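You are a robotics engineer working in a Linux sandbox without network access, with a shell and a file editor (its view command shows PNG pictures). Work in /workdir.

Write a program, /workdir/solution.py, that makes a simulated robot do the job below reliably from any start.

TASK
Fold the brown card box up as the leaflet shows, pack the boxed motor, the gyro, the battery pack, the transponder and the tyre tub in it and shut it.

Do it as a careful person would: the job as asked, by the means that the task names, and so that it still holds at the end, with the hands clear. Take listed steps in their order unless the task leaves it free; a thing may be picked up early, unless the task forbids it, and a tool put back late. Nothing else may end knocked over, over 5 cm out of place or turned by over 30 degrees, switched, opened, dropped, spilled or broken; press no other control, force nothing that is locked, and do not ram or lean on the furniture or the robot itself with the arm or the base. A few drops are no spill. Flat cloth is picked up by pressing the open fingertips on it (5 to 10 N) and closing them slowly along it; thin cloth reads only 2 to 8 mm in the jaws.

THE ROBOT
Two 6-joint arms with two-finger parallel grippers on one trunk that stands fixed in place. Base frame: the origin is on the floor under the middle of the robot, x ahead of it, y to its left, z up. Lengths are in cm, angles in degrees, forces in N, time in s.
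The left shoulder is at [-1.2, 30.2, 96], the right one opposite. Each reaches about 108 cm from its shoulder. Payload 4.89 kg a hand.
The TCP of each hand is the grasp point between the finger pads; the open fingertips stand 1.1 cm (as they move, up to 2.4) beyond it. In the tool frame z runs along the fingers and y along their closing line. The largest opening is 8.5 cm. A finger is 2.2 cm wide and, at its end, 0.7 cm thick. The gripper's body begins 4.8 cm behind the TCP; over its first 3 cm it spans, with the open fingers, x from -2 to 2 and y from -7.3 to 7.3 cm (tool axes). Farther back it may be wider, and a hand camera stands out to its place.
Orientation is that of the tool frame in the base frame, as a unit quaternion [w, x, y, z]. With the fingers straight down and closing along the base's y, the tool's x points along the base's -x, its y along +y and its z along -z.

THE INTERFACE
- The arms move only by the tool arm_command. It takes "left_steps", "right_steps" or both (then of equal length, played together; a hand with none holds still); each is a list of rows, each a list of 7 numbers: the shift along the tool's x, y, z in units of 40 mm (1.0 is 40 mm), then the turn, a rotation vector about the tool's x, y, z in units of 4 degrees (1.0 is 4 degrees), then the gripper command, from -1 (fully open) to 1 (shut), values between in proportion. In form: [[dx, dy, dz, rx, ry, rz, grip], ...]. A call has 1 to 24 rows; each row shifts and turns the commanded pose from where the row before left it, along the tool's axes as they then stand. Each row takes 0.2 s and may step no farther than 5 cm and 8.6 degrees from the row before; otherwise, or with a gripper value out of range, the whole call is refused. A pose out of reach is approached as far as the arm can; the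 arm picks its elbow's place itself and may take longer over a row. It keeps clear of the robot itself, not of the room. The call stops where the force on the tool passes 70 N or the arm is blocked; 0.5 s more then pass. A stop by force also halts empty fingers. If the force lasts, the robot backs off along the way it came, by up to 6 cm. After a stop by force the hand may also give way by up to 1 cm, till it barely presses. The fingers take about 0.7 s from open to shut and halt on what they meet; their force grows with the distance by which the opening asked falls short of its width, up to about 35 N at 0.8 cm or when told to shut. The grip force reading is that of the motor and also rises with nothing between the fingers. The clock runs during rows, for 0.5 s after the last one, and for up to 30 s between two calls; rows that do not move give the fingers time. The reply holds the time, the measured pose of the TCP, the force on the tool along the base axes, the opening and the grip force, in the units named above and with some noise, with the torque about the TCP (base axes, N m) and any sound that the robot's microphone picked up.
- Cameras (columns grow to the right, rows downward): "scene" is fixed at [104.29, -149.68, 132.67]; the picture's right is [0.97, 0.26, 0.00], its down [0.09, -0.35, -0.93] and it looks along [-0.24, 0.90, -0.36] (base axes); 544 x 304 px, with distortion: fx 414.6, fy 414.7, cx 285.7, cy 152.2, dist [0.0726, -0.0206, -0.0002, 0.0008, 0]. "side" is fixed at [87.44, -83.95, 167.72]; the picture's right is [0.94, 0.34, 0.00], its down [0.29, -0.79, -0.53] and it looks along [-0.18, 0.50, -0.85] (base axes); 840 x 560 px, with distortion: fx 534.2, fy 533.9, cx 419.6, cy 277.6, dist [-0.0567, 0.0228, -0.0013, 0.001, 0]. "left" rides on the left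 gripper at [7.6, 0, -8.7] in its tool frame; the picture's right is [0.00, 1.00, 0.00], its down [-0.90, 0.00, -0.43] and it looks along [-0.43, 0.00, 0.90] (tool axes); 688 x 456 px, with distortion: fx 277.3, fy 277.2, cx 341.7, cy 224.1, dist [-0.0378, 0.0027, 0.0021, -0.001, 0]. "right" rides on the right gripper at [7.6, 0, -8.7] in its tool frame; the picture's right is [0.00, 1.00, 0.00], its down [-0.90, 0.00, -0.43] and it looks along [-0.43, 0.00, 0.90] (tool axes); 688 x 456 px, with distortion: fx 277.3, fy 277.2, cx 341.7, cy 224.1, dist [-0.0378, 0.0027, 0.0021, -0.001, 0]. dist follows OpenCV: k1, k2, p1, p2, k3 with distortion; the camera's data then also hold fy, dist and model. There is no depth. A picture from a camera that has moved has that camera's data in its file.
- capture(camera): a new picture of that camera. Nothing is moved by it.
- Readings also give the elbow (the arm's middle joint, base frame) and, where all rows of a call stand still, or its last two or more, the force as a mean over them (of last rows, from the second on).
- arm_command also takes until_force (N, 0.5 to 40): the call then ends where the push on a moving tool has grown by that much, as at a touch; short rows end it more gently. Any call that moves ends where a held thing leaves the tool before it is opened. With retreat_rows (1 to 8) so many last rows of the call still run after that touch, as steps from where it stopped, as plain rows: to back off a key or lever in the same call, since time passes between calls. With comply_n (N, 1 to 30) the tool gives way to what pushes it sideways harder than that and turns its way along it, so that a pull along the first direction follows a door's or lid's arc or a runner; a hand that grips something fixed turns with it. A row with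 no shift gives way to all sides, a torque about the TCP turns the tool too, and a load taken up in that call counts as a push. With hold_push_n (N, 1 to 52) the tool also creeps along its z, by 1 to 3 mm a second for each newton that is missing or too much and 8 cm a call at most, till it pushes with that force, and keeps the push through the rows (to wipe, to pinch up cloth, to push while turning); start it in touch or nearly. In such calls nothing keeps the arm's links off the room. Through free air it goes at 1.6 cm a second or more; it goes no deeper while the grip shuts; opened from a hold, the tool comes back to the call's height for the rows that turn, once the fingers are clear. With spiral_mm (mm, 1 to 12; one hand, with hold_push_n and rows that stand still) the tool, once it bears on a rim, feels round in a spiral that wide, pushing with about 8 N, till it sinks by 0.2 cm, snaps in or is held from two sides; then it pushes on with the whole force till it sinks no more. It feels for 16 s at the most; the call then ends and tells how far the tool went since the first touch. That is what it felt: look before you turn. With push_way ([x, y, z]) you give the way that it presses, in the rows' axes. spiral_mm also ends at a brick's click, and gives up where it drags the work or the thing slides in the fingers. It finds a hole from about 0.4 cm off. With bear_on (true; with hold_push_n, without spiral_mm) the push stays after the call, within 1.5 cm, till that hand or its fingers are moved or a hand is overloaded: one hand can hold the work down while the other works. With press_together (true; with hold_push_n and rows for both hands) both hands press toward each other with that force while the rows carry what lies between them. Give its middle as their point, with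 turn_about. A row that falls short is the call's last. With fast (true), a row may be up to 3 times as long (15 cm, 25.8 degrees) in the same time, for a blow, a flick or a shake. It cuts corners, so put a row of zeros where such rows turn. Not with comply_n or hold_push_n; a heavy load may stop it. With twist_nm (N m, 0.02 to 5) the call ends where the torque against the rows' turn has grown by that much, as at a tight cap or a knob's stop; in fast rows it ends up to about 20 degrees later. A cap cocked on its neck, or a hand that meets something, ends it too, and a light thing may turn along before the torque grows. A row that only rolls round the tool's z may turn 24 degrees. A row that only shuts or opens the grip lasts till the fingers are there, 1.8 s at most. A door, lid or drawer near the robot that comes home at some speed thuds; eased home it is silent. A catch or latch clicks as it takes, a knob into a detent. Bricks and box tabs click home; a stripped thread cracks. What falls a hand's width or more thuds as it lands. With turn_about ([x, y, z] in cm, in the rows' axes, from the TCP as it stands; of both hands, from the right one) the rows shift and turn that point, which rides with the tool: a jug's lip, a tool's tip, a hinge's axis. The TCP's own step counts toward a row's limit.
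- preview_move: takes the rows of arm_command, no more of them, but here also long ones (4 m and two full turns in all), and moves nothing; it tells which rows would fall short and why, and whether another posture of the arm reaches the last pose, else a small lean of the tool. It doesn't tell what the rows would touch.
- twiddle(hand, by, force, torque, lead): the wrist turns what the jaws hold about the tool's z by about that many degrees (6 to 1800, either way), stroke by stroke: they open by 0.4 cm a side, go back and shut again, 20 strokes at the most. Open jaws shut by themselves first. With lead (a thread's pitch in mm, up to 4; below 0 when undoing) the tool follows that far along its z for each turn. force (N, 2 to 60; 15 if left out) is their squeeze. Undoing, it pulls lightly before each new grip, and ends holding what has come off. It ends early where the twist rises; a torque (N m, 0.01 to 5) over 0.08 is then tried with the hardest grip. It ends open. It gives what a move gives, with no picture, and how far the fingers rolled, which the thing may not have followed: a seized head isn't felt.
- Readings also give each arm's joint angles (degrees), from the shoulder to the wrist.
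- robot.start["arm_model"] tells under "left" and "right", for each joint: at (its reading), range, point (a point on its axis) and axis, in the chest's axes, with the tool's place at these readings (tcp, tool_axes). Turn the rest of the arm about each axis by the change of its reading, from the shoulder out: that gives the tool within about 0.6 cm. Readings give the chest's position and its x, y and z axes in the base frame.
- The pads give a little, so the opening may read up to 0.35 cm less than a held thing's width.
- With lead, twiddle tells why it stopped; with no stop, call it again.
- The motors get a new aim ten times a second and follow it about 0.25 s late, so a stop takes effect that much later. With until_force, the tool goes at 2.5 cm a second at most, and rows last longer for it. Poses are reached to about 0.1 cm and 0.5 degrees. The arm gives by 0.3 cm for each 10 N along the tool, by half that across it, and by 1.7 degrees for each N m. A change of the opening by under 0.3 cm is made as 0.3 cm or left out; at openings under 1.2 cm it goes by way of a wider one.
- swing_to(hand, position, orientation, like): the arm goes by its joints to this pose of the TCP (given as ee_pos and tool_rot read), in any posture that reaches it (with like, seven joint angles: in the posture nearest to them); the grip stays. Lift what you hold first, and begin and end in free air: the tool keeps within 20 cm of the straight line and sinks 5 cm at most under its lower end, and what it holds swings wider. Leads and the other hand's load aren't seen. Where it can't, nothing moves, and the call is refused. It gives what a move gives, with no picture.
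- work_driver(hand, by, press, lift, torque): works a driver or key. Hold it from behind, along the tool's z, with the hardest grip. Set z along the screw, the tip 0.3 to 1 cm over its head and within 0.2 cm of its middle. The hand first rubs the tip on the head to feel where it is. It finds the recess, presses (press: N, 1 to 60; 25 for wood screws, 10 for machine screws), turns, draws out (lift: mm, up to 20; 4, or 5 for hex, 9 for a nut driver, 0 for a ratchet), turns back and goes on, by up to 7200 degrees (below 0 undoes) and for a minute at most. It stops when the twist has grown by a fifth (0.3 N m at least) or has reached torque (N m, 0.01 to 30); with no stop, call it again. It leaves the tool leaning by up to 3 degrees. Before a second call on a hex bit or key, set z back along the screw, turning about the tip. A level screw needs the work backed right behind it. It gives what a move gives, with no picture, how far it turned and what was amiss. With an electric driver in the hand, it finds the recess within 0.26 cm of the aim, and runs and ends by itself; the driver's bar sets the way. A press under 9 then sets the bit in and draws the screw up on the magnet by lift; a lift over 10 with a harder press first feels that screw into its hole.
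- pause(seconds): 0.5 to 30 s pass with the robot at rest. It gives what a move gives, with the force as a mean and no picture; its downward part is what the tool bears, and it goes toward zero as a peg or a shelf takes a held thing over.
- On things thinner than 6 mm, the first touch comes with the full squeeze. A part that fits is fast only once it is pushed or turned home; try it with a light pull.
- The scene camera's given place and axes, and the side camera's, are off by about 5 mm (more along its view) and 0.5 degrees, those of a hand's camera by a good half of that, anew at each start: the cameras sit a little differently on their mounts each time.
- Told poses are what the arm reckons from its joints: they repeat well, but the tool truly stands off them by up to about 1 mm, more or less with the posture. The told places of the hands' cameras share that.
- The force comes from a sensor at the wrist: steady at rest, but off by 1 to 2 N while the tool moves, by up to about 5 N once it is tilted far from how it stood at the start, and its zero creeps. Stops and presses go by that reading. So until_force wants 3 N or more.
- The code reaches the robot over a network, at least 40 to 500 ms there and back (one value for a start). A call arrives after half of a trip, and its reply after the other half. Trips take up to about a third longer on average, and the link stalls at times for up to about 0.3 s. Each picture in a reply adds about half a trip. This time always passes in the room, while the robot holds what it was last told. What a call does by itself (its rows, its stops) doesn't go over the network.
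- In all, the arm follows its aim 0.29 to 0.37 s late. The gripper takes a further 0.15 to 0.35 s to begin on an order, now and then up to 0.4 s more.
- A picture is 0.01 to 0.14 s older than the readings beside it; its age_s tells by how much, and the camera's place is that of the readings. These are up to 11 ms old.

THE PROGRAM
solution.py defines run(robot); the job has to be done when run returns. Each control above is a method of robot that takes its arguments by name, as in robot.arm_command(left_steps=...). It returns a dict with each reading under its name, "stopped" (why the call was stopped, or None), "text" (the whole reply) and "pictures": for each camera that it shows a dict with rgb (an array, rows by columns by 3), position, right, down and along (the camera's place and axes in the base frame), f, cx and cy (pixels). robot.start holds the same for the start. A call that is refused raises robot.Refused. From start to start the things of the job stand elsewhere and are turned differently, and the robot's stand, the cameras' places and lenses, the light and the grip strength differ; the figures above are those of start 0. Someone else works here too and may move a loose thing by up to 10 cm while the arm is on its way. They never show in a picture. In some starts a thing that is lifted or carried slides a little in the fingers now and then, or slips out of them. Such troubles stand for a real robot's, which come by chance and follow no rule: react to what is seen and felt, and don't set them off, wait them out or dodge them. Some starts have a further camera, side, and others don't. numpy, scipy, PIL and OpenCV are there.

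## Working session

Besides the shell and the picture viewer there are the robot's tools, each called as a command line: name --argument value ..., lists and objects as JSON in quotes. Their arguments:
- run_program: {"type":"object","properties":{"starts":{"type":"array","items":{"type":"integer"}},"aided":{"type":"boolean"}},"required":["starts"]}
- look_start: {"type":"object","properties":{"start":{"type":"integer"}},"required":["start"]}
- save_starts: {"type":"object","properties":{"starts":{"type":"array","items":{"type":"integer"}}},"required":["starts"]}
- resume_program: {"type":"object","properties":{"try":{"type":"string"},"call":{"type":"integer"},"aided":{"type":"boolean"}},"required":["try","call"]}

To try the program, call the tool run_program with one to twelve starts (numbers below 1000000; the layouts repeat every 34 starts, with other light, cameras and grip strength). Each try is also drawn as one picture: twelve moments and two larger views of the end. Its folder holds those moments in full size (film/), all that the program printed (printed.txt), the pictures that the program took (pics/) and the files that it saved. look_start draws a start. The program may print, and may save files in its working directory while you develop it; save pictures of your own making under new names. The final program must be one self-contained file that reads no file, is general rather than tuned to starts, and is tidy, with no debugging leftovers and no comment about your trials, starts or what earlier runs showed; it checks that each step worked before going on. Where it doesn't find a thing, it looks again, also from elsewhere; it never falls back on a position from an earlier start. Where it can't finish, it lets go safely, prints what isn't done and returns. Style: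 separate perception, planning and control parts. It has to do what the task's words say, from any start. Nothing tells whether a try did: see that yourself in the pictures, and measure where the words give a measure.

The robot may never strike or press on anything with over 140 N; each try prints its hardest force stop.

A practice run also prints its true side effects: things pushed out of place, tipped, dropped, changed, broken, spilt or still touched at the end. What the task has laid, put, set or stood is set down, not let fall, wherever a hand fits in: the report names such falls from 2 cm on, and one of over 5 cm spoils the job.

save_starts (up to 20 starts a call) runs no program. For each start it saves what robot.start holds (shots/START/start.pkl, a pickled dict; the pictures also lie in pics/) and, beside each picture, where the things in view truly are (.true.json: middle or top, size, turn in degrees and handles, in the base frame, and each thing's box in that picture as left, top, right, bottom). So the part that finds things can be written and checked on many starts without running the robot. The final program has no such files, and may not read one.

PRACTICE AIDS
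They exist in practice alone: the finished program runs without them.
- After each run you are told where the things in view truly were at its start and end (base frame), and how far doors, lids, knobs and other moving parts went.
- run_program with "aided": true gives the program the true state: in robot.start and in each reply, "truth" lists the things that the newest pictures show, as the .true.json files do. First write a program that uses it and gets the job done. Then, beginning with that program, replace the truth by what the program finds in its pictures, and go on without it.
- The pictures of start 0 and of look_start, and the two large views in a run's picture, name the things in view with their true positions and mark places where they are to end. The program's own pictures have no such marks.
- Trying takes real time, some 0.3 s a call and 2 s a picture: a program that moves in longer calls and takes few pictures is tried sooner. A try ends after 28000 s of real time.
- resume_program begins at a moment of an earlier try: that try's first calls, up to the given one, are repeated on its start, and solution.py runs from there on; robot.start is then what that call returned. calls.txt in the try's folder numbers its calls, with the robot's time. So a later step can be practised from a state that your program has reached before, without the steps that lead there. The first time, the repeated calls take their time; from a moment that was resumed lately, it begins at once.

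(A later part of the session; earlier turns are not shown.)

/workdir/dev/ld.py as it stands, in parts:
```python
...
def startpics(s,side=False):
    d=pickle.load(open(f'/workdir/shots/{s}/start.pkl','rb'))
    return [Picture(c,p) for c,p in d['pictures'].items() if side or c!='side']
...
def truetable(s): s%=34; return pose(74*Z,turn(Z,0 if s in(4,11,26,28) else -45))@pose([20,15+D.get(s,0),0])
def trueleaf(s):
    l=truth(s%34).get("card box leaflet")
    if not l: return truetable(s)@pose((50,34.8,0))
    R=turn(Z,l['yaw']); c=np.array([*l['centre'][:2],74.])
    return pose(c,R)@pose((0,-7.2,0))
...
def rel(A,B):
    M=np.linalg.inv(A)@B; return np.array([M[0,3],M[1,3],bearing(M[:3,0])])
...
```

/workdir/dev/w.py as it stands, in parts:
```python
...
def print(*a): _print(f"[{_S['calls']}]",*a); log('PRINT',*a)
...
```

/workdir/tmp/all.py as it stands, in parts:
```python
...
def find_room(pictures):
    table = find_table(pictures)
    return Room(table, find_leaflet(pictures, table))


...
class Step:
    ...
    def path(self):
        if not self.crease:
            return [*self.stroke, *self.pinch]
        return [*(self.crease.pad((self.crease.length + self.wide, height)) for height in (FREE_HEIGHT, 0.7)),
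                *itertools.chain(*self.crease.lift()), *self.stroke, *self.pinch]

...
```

```bash
cd /workdir; cat src/g_control.py; cat dev/ld.py
```

```text
# ======================================================================================
# Control
# ======================================================================================

MOST_ROWS = 24
HOLD_FORCES = {"floor": 30.0, "lid": 30.0, "top": 18.0}
SLIDE_FORCE, DRAG_FORCE = 15.0, 8.0
STIFFNESS = 23.0
BESIDE, RIM_HEIGHTS, FREE_OVERHANGS = 0.6, (0.03, 0.07, -0.02, -0.2), (2.0, 3.0, 1.0)
NARROWEST_PART, LOCKED_WALL = 1.4, 1.15


class OutOfReach(Trouble):
    """An arm has stopped short of a pose without meeting anything."""


class Arms:
    """Moves the arms along waypoints and keeps track of what they were told."""

    def __init__(self, robot):
        self.robot = robot
        self.readings, self.sounds = dict(robot.start), ""
        self.aim = {hand: Waypoint(self.place(hand), min(OPEN, self.width(hand))) for hand in HANDS}

    def place(self, hand):
        w, x, y, z = self.readings[f"{hand}_tool_rot"]
        return pose(self.readings[f"{hand}_ee_pos"], Rotation.from_quat([x, y, z, w]).as_matrix())

    def width(self, hand):
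        return self.readings[f"{hand}_width"]

    def force(self, hand):
        return np.array(self.readings[f"{hand}_force"], float)

    def joints(self, hand):
        return np.delete(np.array(self.readings[f"{hand}_joint angles"], float), 2)

    def balls(self, hand):
        return arm_balls(hand, self.joints(hand)[None], self.aim[hand].width)

    def call(self, control, **arguments):
        try:
            reply = control(**arguments)
        except self.robot.Refused as refusal:
            raise Trouble(f"the robot refused: {refusal}") from refusal
        self.readings.update(reply)
        return reply

    def look(self, camera):
        return self.call(self.robot.capture, camera=camera)["pictures"][camera]

    @staticmethod
    def row(start, end):
        shift = start.place[:3, :3].T @ (end.place[:3, 3] - start.place[:3, 3]) / 4
        return [*map(float, shift), *map(float, turn_between(start.place, end.place) / 4),
                float(np.clip(1 - 2 * end.width / OPEN, -1, 1))]

    def move(self, paths, step=4.5, angle=8.0, wait=0, until=None):
        """The hands follow their paths in step, then wait so many rows; with until, returns whether they met something."""
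        options = {"until_force": until} if until else {}
        paths = {hand: [*path, *path[-1:] * wait] for hand, path in paths.items()}
        while all(paths.values()):
            paths = dict(zip(paths, refined_together([[self.aim[hand], *path] for hand, path in paths.items()], step, angle)))
            rows = {f"{hand}_steps": [self.row(*leg) for leg in zip(path, path[1:MOST_ROWS + 1])] for hand, path in paths.items()}
            reply = self.call(self.robot.arm_command, **rows, **options)
            self.sounds += " ".join(re.findall(r"heard: (.*)", reply["text"]))
            shortfalls = re.findall(r"short by ([\d.]+) cm and ([\d.]+) degrees", reply["text"])
            stopped, short = reply["stopped"] or "", any(float(by) > 0.4 or float(turned) > 3 for by, turned in shortfalls)
            last = min([len(*list(rows.values())[:1]), *map(int, re.findall(r"row (\d+)", stopped)[:1])])
            for hand, path in paths.items():
                self.aim[hand] = Waypoint(self.place(hand), path[last].width) if stopped or short else path[last]
            if stopped and len(paths) == 1:
                self.take_up_aim(other(*paths))
            if until and stopped and "left the tool" not in stopped:
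                return True
            if stopped and "left the tool" not in stopped:
                raise Trouble(stopped)
            if short:
                raise OutOfReach("a pose was out of reach")
            paths = {hand: path[last + (not stopped):] for hand, path in paths.items()}
        return False

    def follow(self, hand, path, **options):
        return self.move({hand: path}, **options)

    def take_up_aim(self, hand):
        """A stop makes both hands forget their aims; this gives the bystander its aim and its push back."""
        aim, self.aim[hand] = self.aim[hand], Waypoint(self.place(hand), self.aim[hand].width)
        if gap(aim.place, self.place(hand))[0] > 0.25:
            self.follow(hand, [aim], step=0.6, wait=1)

    def settle(self, hand):
        """In free air: takes out what the hand stands off its aim, and returns the force that it reads."""
        aim = self.aim[hand]
        self.aim[hand] = Waypoint(self.place(hand), aim.width)
        self.follow(hand, [aim], wait=2)
        return self.force(hand)

    def grip(self, hand, width, wait=3):
        self.follow(hand, [self.aim[hand].opened(width)], wait=wait)

    def press(self, hand, way, force, unloaded, most=1.8, friction=0.0):
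        """Moves the aim along way till the hand pushes with this force, over what its friction on the table takes."""
        def missing():
            return force + np.dot(self.force(hand) - unloaded, way + friction * Z)

        moved = 0.0
        for _ in range(6):
            if abs(missing()) < 0.08 * force + 1:
                break
            further = min(missing() / STIFFNESS * (1.0 if missing() > 0 else 0.6), most - moved)
            moved += further
            self.follow(hand, [self.aim[hand].shifted(further * way)], step=0.15, wait=3)
        return missing() < 0.4 * force


class Hands:
    """Brings the hands to their work without touching anything on the way."""

    def __init__(self, arms, room):
        self.arms, self.room = arms, room
        self.hold = None

    def try_travel(self, hand, goal, blocks):
        """Returns whether the hand got to the goal; where the arm stops short, it backs off and tries another way."""
        arms, snags = self.arms, []
        while len(snags) < 3:
            start = arms.aim[hand] = Waypoint(arms.place(hand), arms.aim[hand].width)
            path = plan_travel(self.room, hand, start, goal, blocks, arms.balls(other(hand)), snags)
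            if path is None:
                break
            with suppress(OutOfReach):
                arms.follow(hand, path, wait=2)
                return True
            snags.append(arms.joints(hand))
            passed = np.argmin([np.dot(gap(point.place, arms.place(hand)), (1, 0.5)) for point in path])
            with suppress(OutOfReach):
                arms.follow(hand, [start, *path][passed::-1][:8], wait=2)
        return False

    def make_way(self, hand, work, blocks):
        """Takes a hand that is not needed out of the space that the other will work in, if it can."""
        if self.hold and self.hold[0] == hand:
            self.let_go()
        places = rest_places(self.room, hand, self.arms.aim[hand], work, self.arms.balls(other(hand)))
        return any(self.try_travel(hand, place, blocks) for place in places)

    def reach(self, hand, path, blocks, keep_free=None):
        """Brings the hand to the start of a path, with the other arm out of the way; returns whether it could."""
        if self.hold and self.hold[0] == hand:
            self.let_go()
        work = balls_at(hand, refined(path, 2.5, 12))
        if keep_free:
            work = joined(work, keep_free)
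        if ball_clearance(self.arms.balls(other(hand)), work).min() < ENOUGH_ROOM + ARM_GAP:
            if not self.make_way(other(hand), work, blocks):
                return False
        if self.try_travel(hand, path[0], blocks):
            return True
        way = [self.arms.aim[hand], *(plan_travel(self.room, hand, self.arms.aim[hand], path[0], blocks) or [])]
        return (len(way) > 1 and self.make_way(other(hand), joined(work, balls_at(hand, way)), blocks)
                and self.try_travel(hand, path[0], blocks))

    def go_to_view(self, target, distance, blocks, hands=HANDS, wide=None, unlike=()):
        """Takes a camera to where it sees the target, from another side than the unlike views; returns its hand."""
        self.let_go()
        choices = []
        for hand in hands:
            bystander = self.arms.balls(other(hand))
            for cost, view in view_places(self.room, hand, self.arms.aim[hand], target, distance, blocks, wide, unlike)[:4]:
                choices.append((cost + (ball_clearance(bystander, sight_balls(view, target))[0] < ENOUGH_ROOM), hand, view))
        for _, hand, view in sorted(choices, key=lambda choice: choice[0]):
            if self.reach(hand, [view], blocks, sight_balls(view, target)):
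                return hand
        return None

    def bring(self, hand, path, blocks, keep_free=None):
        if not self.reach(hand, path, blocks, keep_free):
            raise Trouble(f"the {hand} arm has no free way")

    def bear_down(self, hand, point, force):
        """Comes down from above the point and presses on it."""
        self.arms.follow(hand, [point.shifted(0.8 * Z)], step=2.5, wait=2)
        unloaded = self.arms.settle(hand)
        self.arms.follow(hand, [point.shifted(-0.6 * force / STIFFNESS * Z)], step=0.4, wait=3)
        if not self.arms.press(hand, -Z, force, unloaded):
            raise Trouble(f"the {hand} hand meets nothing to press on")

    def drag(self, hand, path, force, step):
        """Presses on the path's first point, and keeps the pressure on to its end."""
        self.bear_down(hand, path[0], force)
        depth = (self.arms.aim[hand].place - path[0].place)[2, 3]
        self.arms.follow(hand, [point.shifted(depth * Z) for point in path], step=step, angle=6, wait=2)

    def carry_box(self, hand, path):
        """Takes the box by its front wall along the path, or back to where it stood if anything stops it."""
        self.arms.follow(hand, path[:1], step=1.5)
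        self.arms.grip(hand, 0.0)
        passed = [path[0].opened(0.0)]
        try:
            for point in path[1:]:
                if self.arms.width(hand) < CARD:
                    raise Trouble("the box is not between the fingers")
                self.arms.follow(hand, [point.opened(0.0)], step=1.0, angle=3, wait=1)
                passed.append(point.opened(0.0))
        except Trouble:
            self.arms.follow(hand, passed[::-1], step=1.0, angle=3, wait=2)
            raise
        self.arms.grip(hand, path[0].width)

    def take_hold(self, hand, point, force):
        self.hold = (hand, point)
        self.bear_down(hand, point, force)

    def ease_off(self, hand, point):
        """Lifts a pressing hand slowly to the point; the jerk of a finger that comes unstuck may stop it once."""
        try:
            self.arms.follow(hand, [point], step=0.15, wait=2)
        except Trouble:
            self.arms.follow(hand, [point], step=0.15, wait=2)

    def let_go(self):
        if self.hold:
            (hand, point), self.hold = self.hold, None
            self.ease_off(hand, point.shifted(0.5 * Z))
            with suppress(Trouble):
                self.arms.follow(hand, [point.shifted(HOLD_APPROACH * Z)], step=2.5)

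    def feel_level(self, hand, point, unloaded):
        """Comes down on the point; returns how much higher than that the hand finds a surface, or None."""
        for depth in (0.25, 0.45):
            self.arms.follow(hand, [point.shifted(-depth * Z)], step=0.3, wait=3)
            push = (self.arms.force(hand) - unloaded)[2]
            if push > 1.8:
                return (self.arms.place(hand) - point.place)[2, 3] + push / 80
        return None

    def meet_edge(self, hand, edge, outward, push, unloaded):
        """Moves the finger in till it bears on something; returns how far outside the expected edge that is."""
        self.arms.follow(hand, [self.arms.aim[hand].shifted(-0.3 * outward)], step=0.15, wait=3)
        if not self.arms.press(hand, -outward, push, unloaded, most=1.5, friction=0.4):
            raise Trouble("the finger does not meet the card's edge")
        return np.dot((self.arms.place(hand) - edge.place)[:3, 3], outward)

    def bear_on_edge(self, hand, edge, outward, push, unloaded, attempt):
        """Brings the finger to bear on the flat card's edge: from the table or, beyond its rim, about level with it."""
        def go(*spots):
            self.arms.follow(hand, [edge.shifted(out * outward + up * Z) for out, up in spots], step=0.4, wait=2)

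        overhang = -self.room.inside(edge.place[:3, 3] + OPEN / 2 * outward)
        is_free = overhang > FREE_OVERHANGS[attempt % len(FREE_OVERHANGS)]
        level = None if is_free else self.feel_level(hand, edge.shifted(BESIDE * outward), unloaded)
        go((BESIDE, -0.3 if level is None else level - 0.15))
        out = self.meet_edge(hand, edge, outward, push, unloaded) - 0.45
        if is_free or (level is not None and (out < 0 or overhang < -2.5)):
            return
        # What the finger has met may be the rim or the card; the level just behind it tells which.
        go((out + 0.85, -0.3 if level is None else level), (out + 0.85, 0.8), (out, 0.8))
        self.arms.settle(hand)
        level = max(self.feel_level(hand, edge.shifted(out * outward), unloaded) or 0.0, -0.1)
        if level < CARD / 2:
            go((out, level - 0.15))
        else:
            height = min(level - CARD, 0.1) + RIM_HEIGHTS[(attempt - int(overhang > 0.3)) % len(RIM_HEIGHTS)]
            go((out, 0.8), (out + 0.85, 0.8), (out + 0.85, height))
            self.arms.settle(hand)
        self.meet_edge(hand, edge, outward, push, unloaded)

    def lift_edge(self, hand, crease, place, rolled, push, attempt):
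        """Lifts the flat panel by its edge; returns the box's place as it was felt, and whether the edge stayed on the pad."""
        outward, (edge,) = place[:3, :3] @ crease.outward, placed([crease.pad((crease.length, 0))], place, rolled)
        self.arms.follow(hand, [edge.shifted(BESIDE * outward + 0.8 * Z)], step=1.0, wait=2)
        unloaded = self.arms.settle(hand)
        self.bear_on_edge(hand, edge, outward, push, unloaded, attempt)
        felt = (self.arms.aim[hand].place - edge.place)[:3, 3] + (self.arms.force(hand) - unloaded) / STIFFNESS
        place = shifted(place, np.dot(felt, outward) * outward)
        rise, leave = crease.lift(push / STIFFNESS)
        self.arms.follow(hand, placed(rise, place, rolled), step=0.3, wait=2)
        stayed = np.dot(self.arms.force(hand) - unloaded, outward) > 0.35 * push
        self.arms.follow(hand, placed(leave, place, rolled), step=1.0)
        return place, stayed

    def pinch_home(self, hand, path, rocking):
        """Pinches the rolled wall together, rocking while it sticks on the way; returns whether its tabs locked."""
        for _ in range(3):
            self.arms.sounds = ""
            self.arms.follow(hand, path, step=0.5, angle=3, wait=2)
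            for _ in range(6):
                if "click" not in self.arms.sounds and self.arms.width(hand) > LOCKED_WALL:
                    self.arms.follow(hand, rocking, step=0.5, angle=3)
            thickness = self.arms.width(hand)
            self.arms.grip(hand, path[0].width)
            locked = "click" in self.arms.sounds or 2 * CARD < thickness < LOCKED_WALL
            if locked or not LOCKED_WALL < thickness < path[0].width - 0.5:
                break
        if not locked:
            self.arms.grip(hand, OPEN)
        self.arms.follow(hand, [self.arms.aim[hand].shifted(FREE_HEIGHT * Z)], step=2.5, wait=2)
        return locked

    def work_together(self, paths):
        """The holding hand leaves its hold, and both go on along their paths in step unless the card resists."""
        (holder, _), self.hold = self.hold, None
        self.ease_off(holder, paths[holder][0])
        if self.arms.move(paths, step=0.35, angle=2, wait=2, until=16):
            raise Trouble("the card does not give way")

    def holds_part(self, hand):
        return self.arms.aim[hand].width == 0 and self.arms.width(hand) > NARROWEST_PART

    def take_part(self, transfer):
        hand, arms = transfer.hand, self.arms
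        try:
            if arms.follow(hand, transfer.approach(), step=1.0, wait=1, until=7):
                raise Trouble(f"the fingers met something beside the {transfer.part.name}")
            arms.grip(hand, 0.0, wait=4)
            if not self.holds_part(hand) or arms.width(hand) > transfer.grasp.width + 0.8:
                raise Trouble(f"the fingers did not close on the {transfer.part.name}")
        except Trouble:
            arms.grip(hand, transfer.approach()[0].width)
            arms.follow(hand, transfer.approach()[1::-1], step=1.5)
            raise

    def carry_part(self, hand, path):
        self.arms.follow(hand, [point.opened(0.0) for point in path], step=2.0, angle=6, wait=2)
        if not self.holds_part(hand):
            raise Trouble("the part slipped out of the fingers")

    def set_down(self, hand, point):
        """Lowers the part till it stands and lets go, unless it meets nothing, or something well above the point."""
        arms, point = self.arms, point.opened(0.0)
        stands = (arms.follow(hand, [point.shifted(0.9 * Z)], step=1.0, wait=2, until=6)
                  or arms.follow(hand, [point.shifted(-1.6 * Z)], step=0.15, wait=2, until=4))
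        if not stands or (arms.place(hand) - point.place)[2, 3] > 1.4:
            raise Trouble("the part cannot be set down in its place")
        arms.grip(hand, arms.width(hand) + 1.0)
        arms.follow(hand, [arms.aim[hand].shifted(HOLD_APPROACH * Z)], step=1.5, wait=2)

    def transfer(self, transfer):
        """Takes a part to the transfer's goal, or puts it back if it cannot be set down there."""
        hand, (start, *way, goal) = transfer.hand, transfer.carriage()
        self.take_part(transfer)
        try:
            self.carry_part(hand, way)
            self.set_down(hand, goal)
        except Trouble:
            if self.holds_part(hand):
                here = self.arms.aim[hand]
                self.carry_part(hand, [here.shifted((way[0].place - here.place)[2, 3] * Z), way[0]])
                self.set_down(hand, start)
            raise

    def withdraw(self):
        """Lets go of the card, and lifts both hands clear of the table as far as they can."""
        for hand in sorted(HANDS, key=lambda hand: bool(self.hold) and hand == self.hold[0]):
            with suppress(Trouble):
                if self.hold and hand == self.hold[0]:
                    self.let_go()
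                else:
                    self.lift_clear(hand)

    def lift_clear(self, hand):
        """Sets down and lets go of whatever is between the fingers, and lifts the hand."""
        if self.holds_part(hand):
            here = self.arms.aim[hand]
            self.arms.follow(hand, [here.shifted((self.room.top - here.place[2, 3]) * Z)], step=0.4, until=5)
        if self.arms.width(hand) > self.arms.aim[hand].width + 0.15:
            self.arms.grip(hand, min(OPEN, self.arms.width(hand) + 1.5))
        start = self.arms.aim[hand]
        rise = self.room.top + 1.5 * FREE_HEIGHT - start.place[2, 3]
        for by in (rise, rise / 2) if rise > 0 else ():
            path = [start.drawn_back(min(by, 2.0)), start.drawn_back(min(by, 2.0)).shifted(by * Z)]
            sweep = sweep_of(self.room, hand, path, slack=0.7)
            if sweep and sweep.room > min(0.0, self.room.clearance(self.arms.balls(hand))[0]):
                return self.arms.follow(hand, path, step=1.5)
import sys,types,pickle,time,glob,json,os
os.environ.setdefault('OMP_NUM_THREADS','1')
sys.path.insert(0,'/workdir/dev')
import numpy as np, cv2
from vis import truth,loadpic
m=types.ModuleType('sol'); sys.modules['sol']=m
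exec(compile('\n\n'.join(open(f).read() for f in sorted(glob.glob('/workdir/src/*.py'))),'/workdir/tmp/all.py','exec'),m.__dict__)
open('/workdir/tmp/all.py','w').write('\n\n'.join(open(f).read() for f in sorted(glob.glob('/workdir/src/*.py'))))
from sol import *
np.set_printoptions(precision=2,suppress=True,linewidth=200)
def startpics(s,side=False):
    d=pickle.load(open(f'/workdir/shots/{s}/start.pkl','rb'))
    return [Picture(c,p) for c,p in d['pictures'].items() if side or c!='side']
D={1:10,3:10,9:10,16:10,23:5,26:5}
def truetable(s): s%=34; return pose(74*Z,turn(Z,0 if s in(4,11,26,28) else -45))@pose([20,15+D.get(s,0),0])
def trueleaf(s):
    l=truth(s%34).get("card box leaflet")
    if not l: return truetable(s)@pose((50,34.8,0))
    R=turn(Z,l['yaw']); c=np.array([*l['centre'][:2],74.])
    return pose(c,R)@pose((0,-7.2,0))
def trueroom(s): return Room(truetable(s),trueleaf(s))
def runpics(run,first=1,last=9999):
    out=[]
    for f in sorted(glob.glob(f'/workdir/runs/{run}/pics/[0-9][0-9][0-9]*_*.png')):
        n,c=os.path.basename(f)[:-4].split('_')[:2]
        if first<=int(n)<=last: p=Picture(c,loadpic(f)); p.n=int(n); out.append(p)
    return out
def rel(A,B):
    M=np.linalg.inv(A)@B; return np.array([M[0,3],M[1,3],bearing(M[:3,0])])
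def callpics(run):
    """pictures by call number"""
    calls=[int(l.split()[0]) for l in open(f'/workdir/runs/{run}/calls.txt') if 'capture' in l]
    fs=[f for f in sorted(glob.glob(f'/workdir/runs/{run}/pics/[0-9][0-9][0-9]*_*.png'),key=lambda f:int(os.path.basename(f).split('_')[0])) if not os.path.basename(f).startswith('000')]
    return dict(zip(calls[-len(fs):],fs))
def pic(f,mounts={},warm={}):
    c=os.path.basename(f)[:-4].split('_')[1]; return Picture(c,loadpic(f),mounts.get(c,np.eye(4)),warm.get(c))
def mount(t,r): return pose(t,Rotation.from_rotvec(r,degrees=True).as_matrix())
def overlay(p,box,marks=True,room=None,col=(0,255,0)):
    im=np.uint8(p.rgb[:,:,::-1]).copy(); M=box.motions()
    for n,pa in PANELS.items():
        for u in p.project(carry(M[n],pa.rim[0])):
            if np.isfinite(u).all(): cv2.circle(im,tuple(np.int32(u*16)),12,col,-1,cv2.LINE_AA,4)
    if marks:
        for u in m.outline_marks(p,p.cardness(room),box,5)[1]: cv2.circle(im,tuple(np.int32(u*16)),24,(0,0,255),-1,cv2.LINE_AA,4)
    return im
def sheet(ims,cols=3,s=.7,labels=None,out='/workdir/tmp/m.png'):
    ims=[cv2.resize(i,(int(688*s),int(456*s)),interpolation=cv2.INTER_AREA) for i in ims]
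    for i,l in zip(ims,labels or []): cv2.putText(i,str(l),(5,18),0,.6,(255,0,255),2)
    while len(ims)%cols: ims.append(ims[0]*0)
    cv2.imwrite(out,np.vstack([np.hstack(ims[i:i+cols]) for i in range(0,len(ims),cols)]))
def folds_after(n):
    f={}
    for s in FOLDING[:n]: f.update(s.result)
    return f
```

```bash
cd /workdir; cat > /tmp/t.py <<'E'
exec(open('/workdir/dev/ld.py').read())
import glob
for s in sorted(int(os.path.basename(d)) for d in glob.glob('/workdir/shots/*')):
    try:
        P=startpics(s)
    except Exception as e:
        print(s,e); continue
    r=find_room(P)
    print(s,s%34,rel(truetable(s),r.table), rel(trueleaf(s),r.leaflet) if os.path.exists(f'/workdir/shots/{s%34}') else '')
E
time python3 /tmp/t.py; ls shots/610 shots/610/pics
```

```text
0 0 [ 0.66  0.44 -0.15] [ 0.79  0.85 -0.15]
1 1 [-0.07  0.55 -0.31] [-0.18  0.48 -0.31]
2 2 [0.22 0.15 0.07] [-0.25  0.64  0.07]
3 3 [ 0.28 -0.27 -0.15] [-0.13  0.06 -0.15]
4 4 [ 7.96 -0.04 -0.06] [1.2  0.82 0.94]
5 5 [ 0.45 -0.3   0.23] [0.38 0.34 0.23]
6 6 [-0.03  0.07  0.13] [0.39 1.09 0.13]
7 7 [0.96 0.43 0.18] [0.12 0.72 0.18]
8 8 [ 0.41 -0.14  0.04] [-0.05  0.03  0.04]
9 9 [ 0.23 -0.09 -0.11] [0.79 0.98 1.89]
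10 10 [ 0.28  0.01 -0.03] [ 0.29  0.88 -1.03]
11 11 [-0.93 -0.86  0.2 ] [0.42 0.14 0.2 ]
12 12 [-0.28 -0.12  0.02] [-3.38  0.42 -1.98]
13 13 [-0.14 -0.87 -0.15] [ 0.75 -0.1  -0.15]
14 14 [ 0.05 -0.04  0.11] [ 0.55  0.9  -0.89]
15 15 [-0.18 -0.23  0.15] [0.61 1.31 1.15]
16 16 [ 0.13  0.25 -0.22] [-0.24  0.93  0.78]
17 17 [-0.32  0.04  0.08] [ 0.2  -0.05  0.08]
18 18 [ 0.15 -0.08  0.11] [-0.72  0.21  1.11]
19 19 [ 0.03 -0.34  0.07] [ 0.05 -1.44  0.07]
20 20 [-4.47 -1.39 -0.97] [-3.2   0.96  1.03]
21 21 [-0.4  -0.17  0.45] [ 0.69  1.07 -0.55]
22 22 [-0.27  0.27 -0.19] [-0.44  0.66 -0.19]
23 23 [ 0.46 -0.35 -0.15] [ 0.55  0.34 -0.15]
24 24 [-0.46  0.4  -0.17] [0.46 1.12 0.83]
25 25 [-0.23  4.82 -0.2 ] [-0.36  0.4  -0.2 ]
26 26 [0.35 0.38 0.25] [-1.9   0.49  0.25]
27 27 [-0.11 -0.16 -0.34] [ 0.1   0.44 -0.34]
28 28 [ 1.09  0.48 -0.14] [ 0.87  0.45 -0.14]
29 29 [ 0.39  0.07 -0.25] [0.61 0.69 0.75]
30 30 [-0.11  0.04 -0.21] [ 0.09  0.7  -0.21]
31 31 [ 0.08 -0.01  0.08] [0.61 0.92 2.08]
32 32 [ 0.03 -0.07 -0.22] [ 0.24  0.47 -0.22]
33 33 [-0.31 -0.67  0.06] [-0.28  0.51  0.06]
60 26 [-0.16 -0.36  0.03] [0.15 0.21 0.03]
62 28 [0.4  0.77 0.05] [0.87 1.51 2.05]
400 26 [13.85 -0.27  0.13] [-0.23  0.32  0.13]
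401 27 [ 0.19 -0.04 -0.41] [-0.04  0.47  0.59]
402 28 [22.54  0.03  0.03] [0.42 0.45 0.03]
403 29 [ 2.77 -0.34  0.33] [0.53 0.78 0.33]
404 30 [-0.26  0.28 -0.48] [ 0.11  0.59 -0.48]
405 31 [ 0.45  0.38 -0.07] [ 0.06  0.45 -0.07]
406 32 [0.24 0.32 0.27] [-1.16  0.69  0.27]
407 33 [-0.01 -0.7   0.18] [0.81 0.95 3.18]
408 0 [-0.4   0.25 -0.58] [-0.48  0.59  0.42]
409 1 [ 0.06 -0.16 -0.3 ] [ 0.25  0.48 -0.3 ]
410 2 [-0.48 -0.45 -0.11] [ 0.15  0.59 -1.11]
411 3 [0.22 0.39 0.11] [0.95 0.65 0.11]
412 4 [-0.37 -0.47  0.13] [0.85 0.14 0.13]
413 5 [0.2  0.6  0.17] [0.66 0.88 0.17]
414 6 [ 0.32 -0.62 -0.07] [-0.64 -0.17 -1.07]
415 7 [-0.09 -0.32 -0.18] [ 0.59  0.36 -0.18]
416 8 [0.08 0.35 0.02] [1.44 1.2  0.02]
417 9 [-0.46  0.01  0.12] [0.76 1.28 0.12]
418 10 [-0.03 -0.18 -0.12] [ 0.54  0.62 -0.12]
419 11 [ 0.43 -0.41 -0.17] [-0.26 -0.05 -0.17]
420 12 [-0.23  0.93 -0.43] [0.86 2.42 0.57]
421 13 [ 1.56  0.46 -0.07] [ 2.91  2.6  -0.07]
422 14 [ 0.6   0.07 -0.27] [ 0.34  0.67 -0.27]
423 15 [-0.18  0.38  0.  ] [-0.32  1.09  0.  ]
424 16 [-0.36  0.29 -0.15] [ 0.23  0.32 -0.15]
425 17 [0.45 0.11 0.39] [ 0.78  0.29 -0.61]
426 18 [-2.58 -0.87  0.01] [-1.28  0.04  2.01]
427 19 [-0.38  0.06 -0.25] [-0.15  0.38 -1.25]
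428 20 [-0.35 -0.66  0.33] [0.27 2.29 7.33]
429 21 [ 0.63  0.63 -0.31] [ 0.39  0.8  -0.31]
430 22 [-0.21 -0.24  0.29] [-0.19  0.86  1.29]
431 23 [-0.48 -0.02  0.06] [-0.52  1.14  0.06]
432 24 [-0.13  0.09 -0.06] [0.76 1.31 1.94]
433 25 [0.54 0.21 0.03] [0.32 0.65 1.03]
434 26 [13.9  -0.33  0.23] [ 1.54  1.74 -3.77]
436 28 [-2.52  0.49  0.13] [-0.5   0.41 -0.87]
446 4 [ 4.53  0.21 -0.35] [ 0.85  0.13 -0.35]
453 11 [ 3.64 -0.23 -0.22] [ 0.95  0.31 -0.22]
468 26 [ 4.11 -0.68 -0.19] [ 1.13  0.36 -0.19]
470 28 [-1.81  0.23  0.39] [2.04 2.   1.39]
477 1 [0.52 0.03 0.18] [-0.09  0.69  0.18]
479 3 [ 0.17 -0.08  0.27] [0.8  1.03 1.27]
480 4 [ 2.65 -0.   -0.26] [-0.06  0.53 -0.26]
485 9 [-0.33 -0.41 -0.07] [-0.29  0.4  -0.07]
487 11 [ 4.28 -0.38 -0.25] [ 0.54 -0.08 -0.25]
492 16 [-0.09  0.08 -0.15] [-0.01  0.41 -1.15]
499 23 [-0.13 -0.39  0.13] [-0.22  0.54 -0.87]
502 26 [-2.41 -0.2   0.47] [-0.09  1.14  3.47]
504 28 [-0.23  0.01  0.1 ] [-0.29 -0.11  1.1 ]
511 1 [-0.27 -0.31 -0.12] [ 0.31  0.78 -0.12]
513 3 [ 0.01 -0.12  0.05] [0.04 0.9  0.05]
514 4 [-3.23 -0.65  0.12] [-3.62  2.6  -0.88]
519 9 [-0.15 -1.62  0.11] [0.28 0.33 1.11]
521 11 [-2.02 -0.39  0.35] [-0.14  0.42 -0.65]
536 26 [-0.82 -0.42 -0.11] [ 0.05  0.38 -0.11]
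538 28 [ 2.36  0.28 -0.1 ] [ 1.12  0.59 -0.1 ]
548 4 [-1.47  0.52 -0.18] [ 1.25  0.85 -0.18]
555 11 [-3.19  0.05  0.01] [-0.1   0.57  0.01]
570 26 [-0.48  0.52  0.06] [0.8  1.47 2.06]
572 28 [ 5.63 -0.2  -0.15] [ 0.52  0.78 -0.15]
610 32 [ -2.97 -36.59   0.55] [ 22.78 -38.43   0.55]
shots/610:
pics
start.pkl

shots/610/pics:
000_left.json
000_left.png
000_left.true.json
000_right.json
000_right.png
000_right.true.json
000_scene.json
000_scene.png
000_scene.true.json
000_side.json
000_side.png
000_side.true.json
real	0m51.439s
user	1m1.726s
sys	0m8.321s
```

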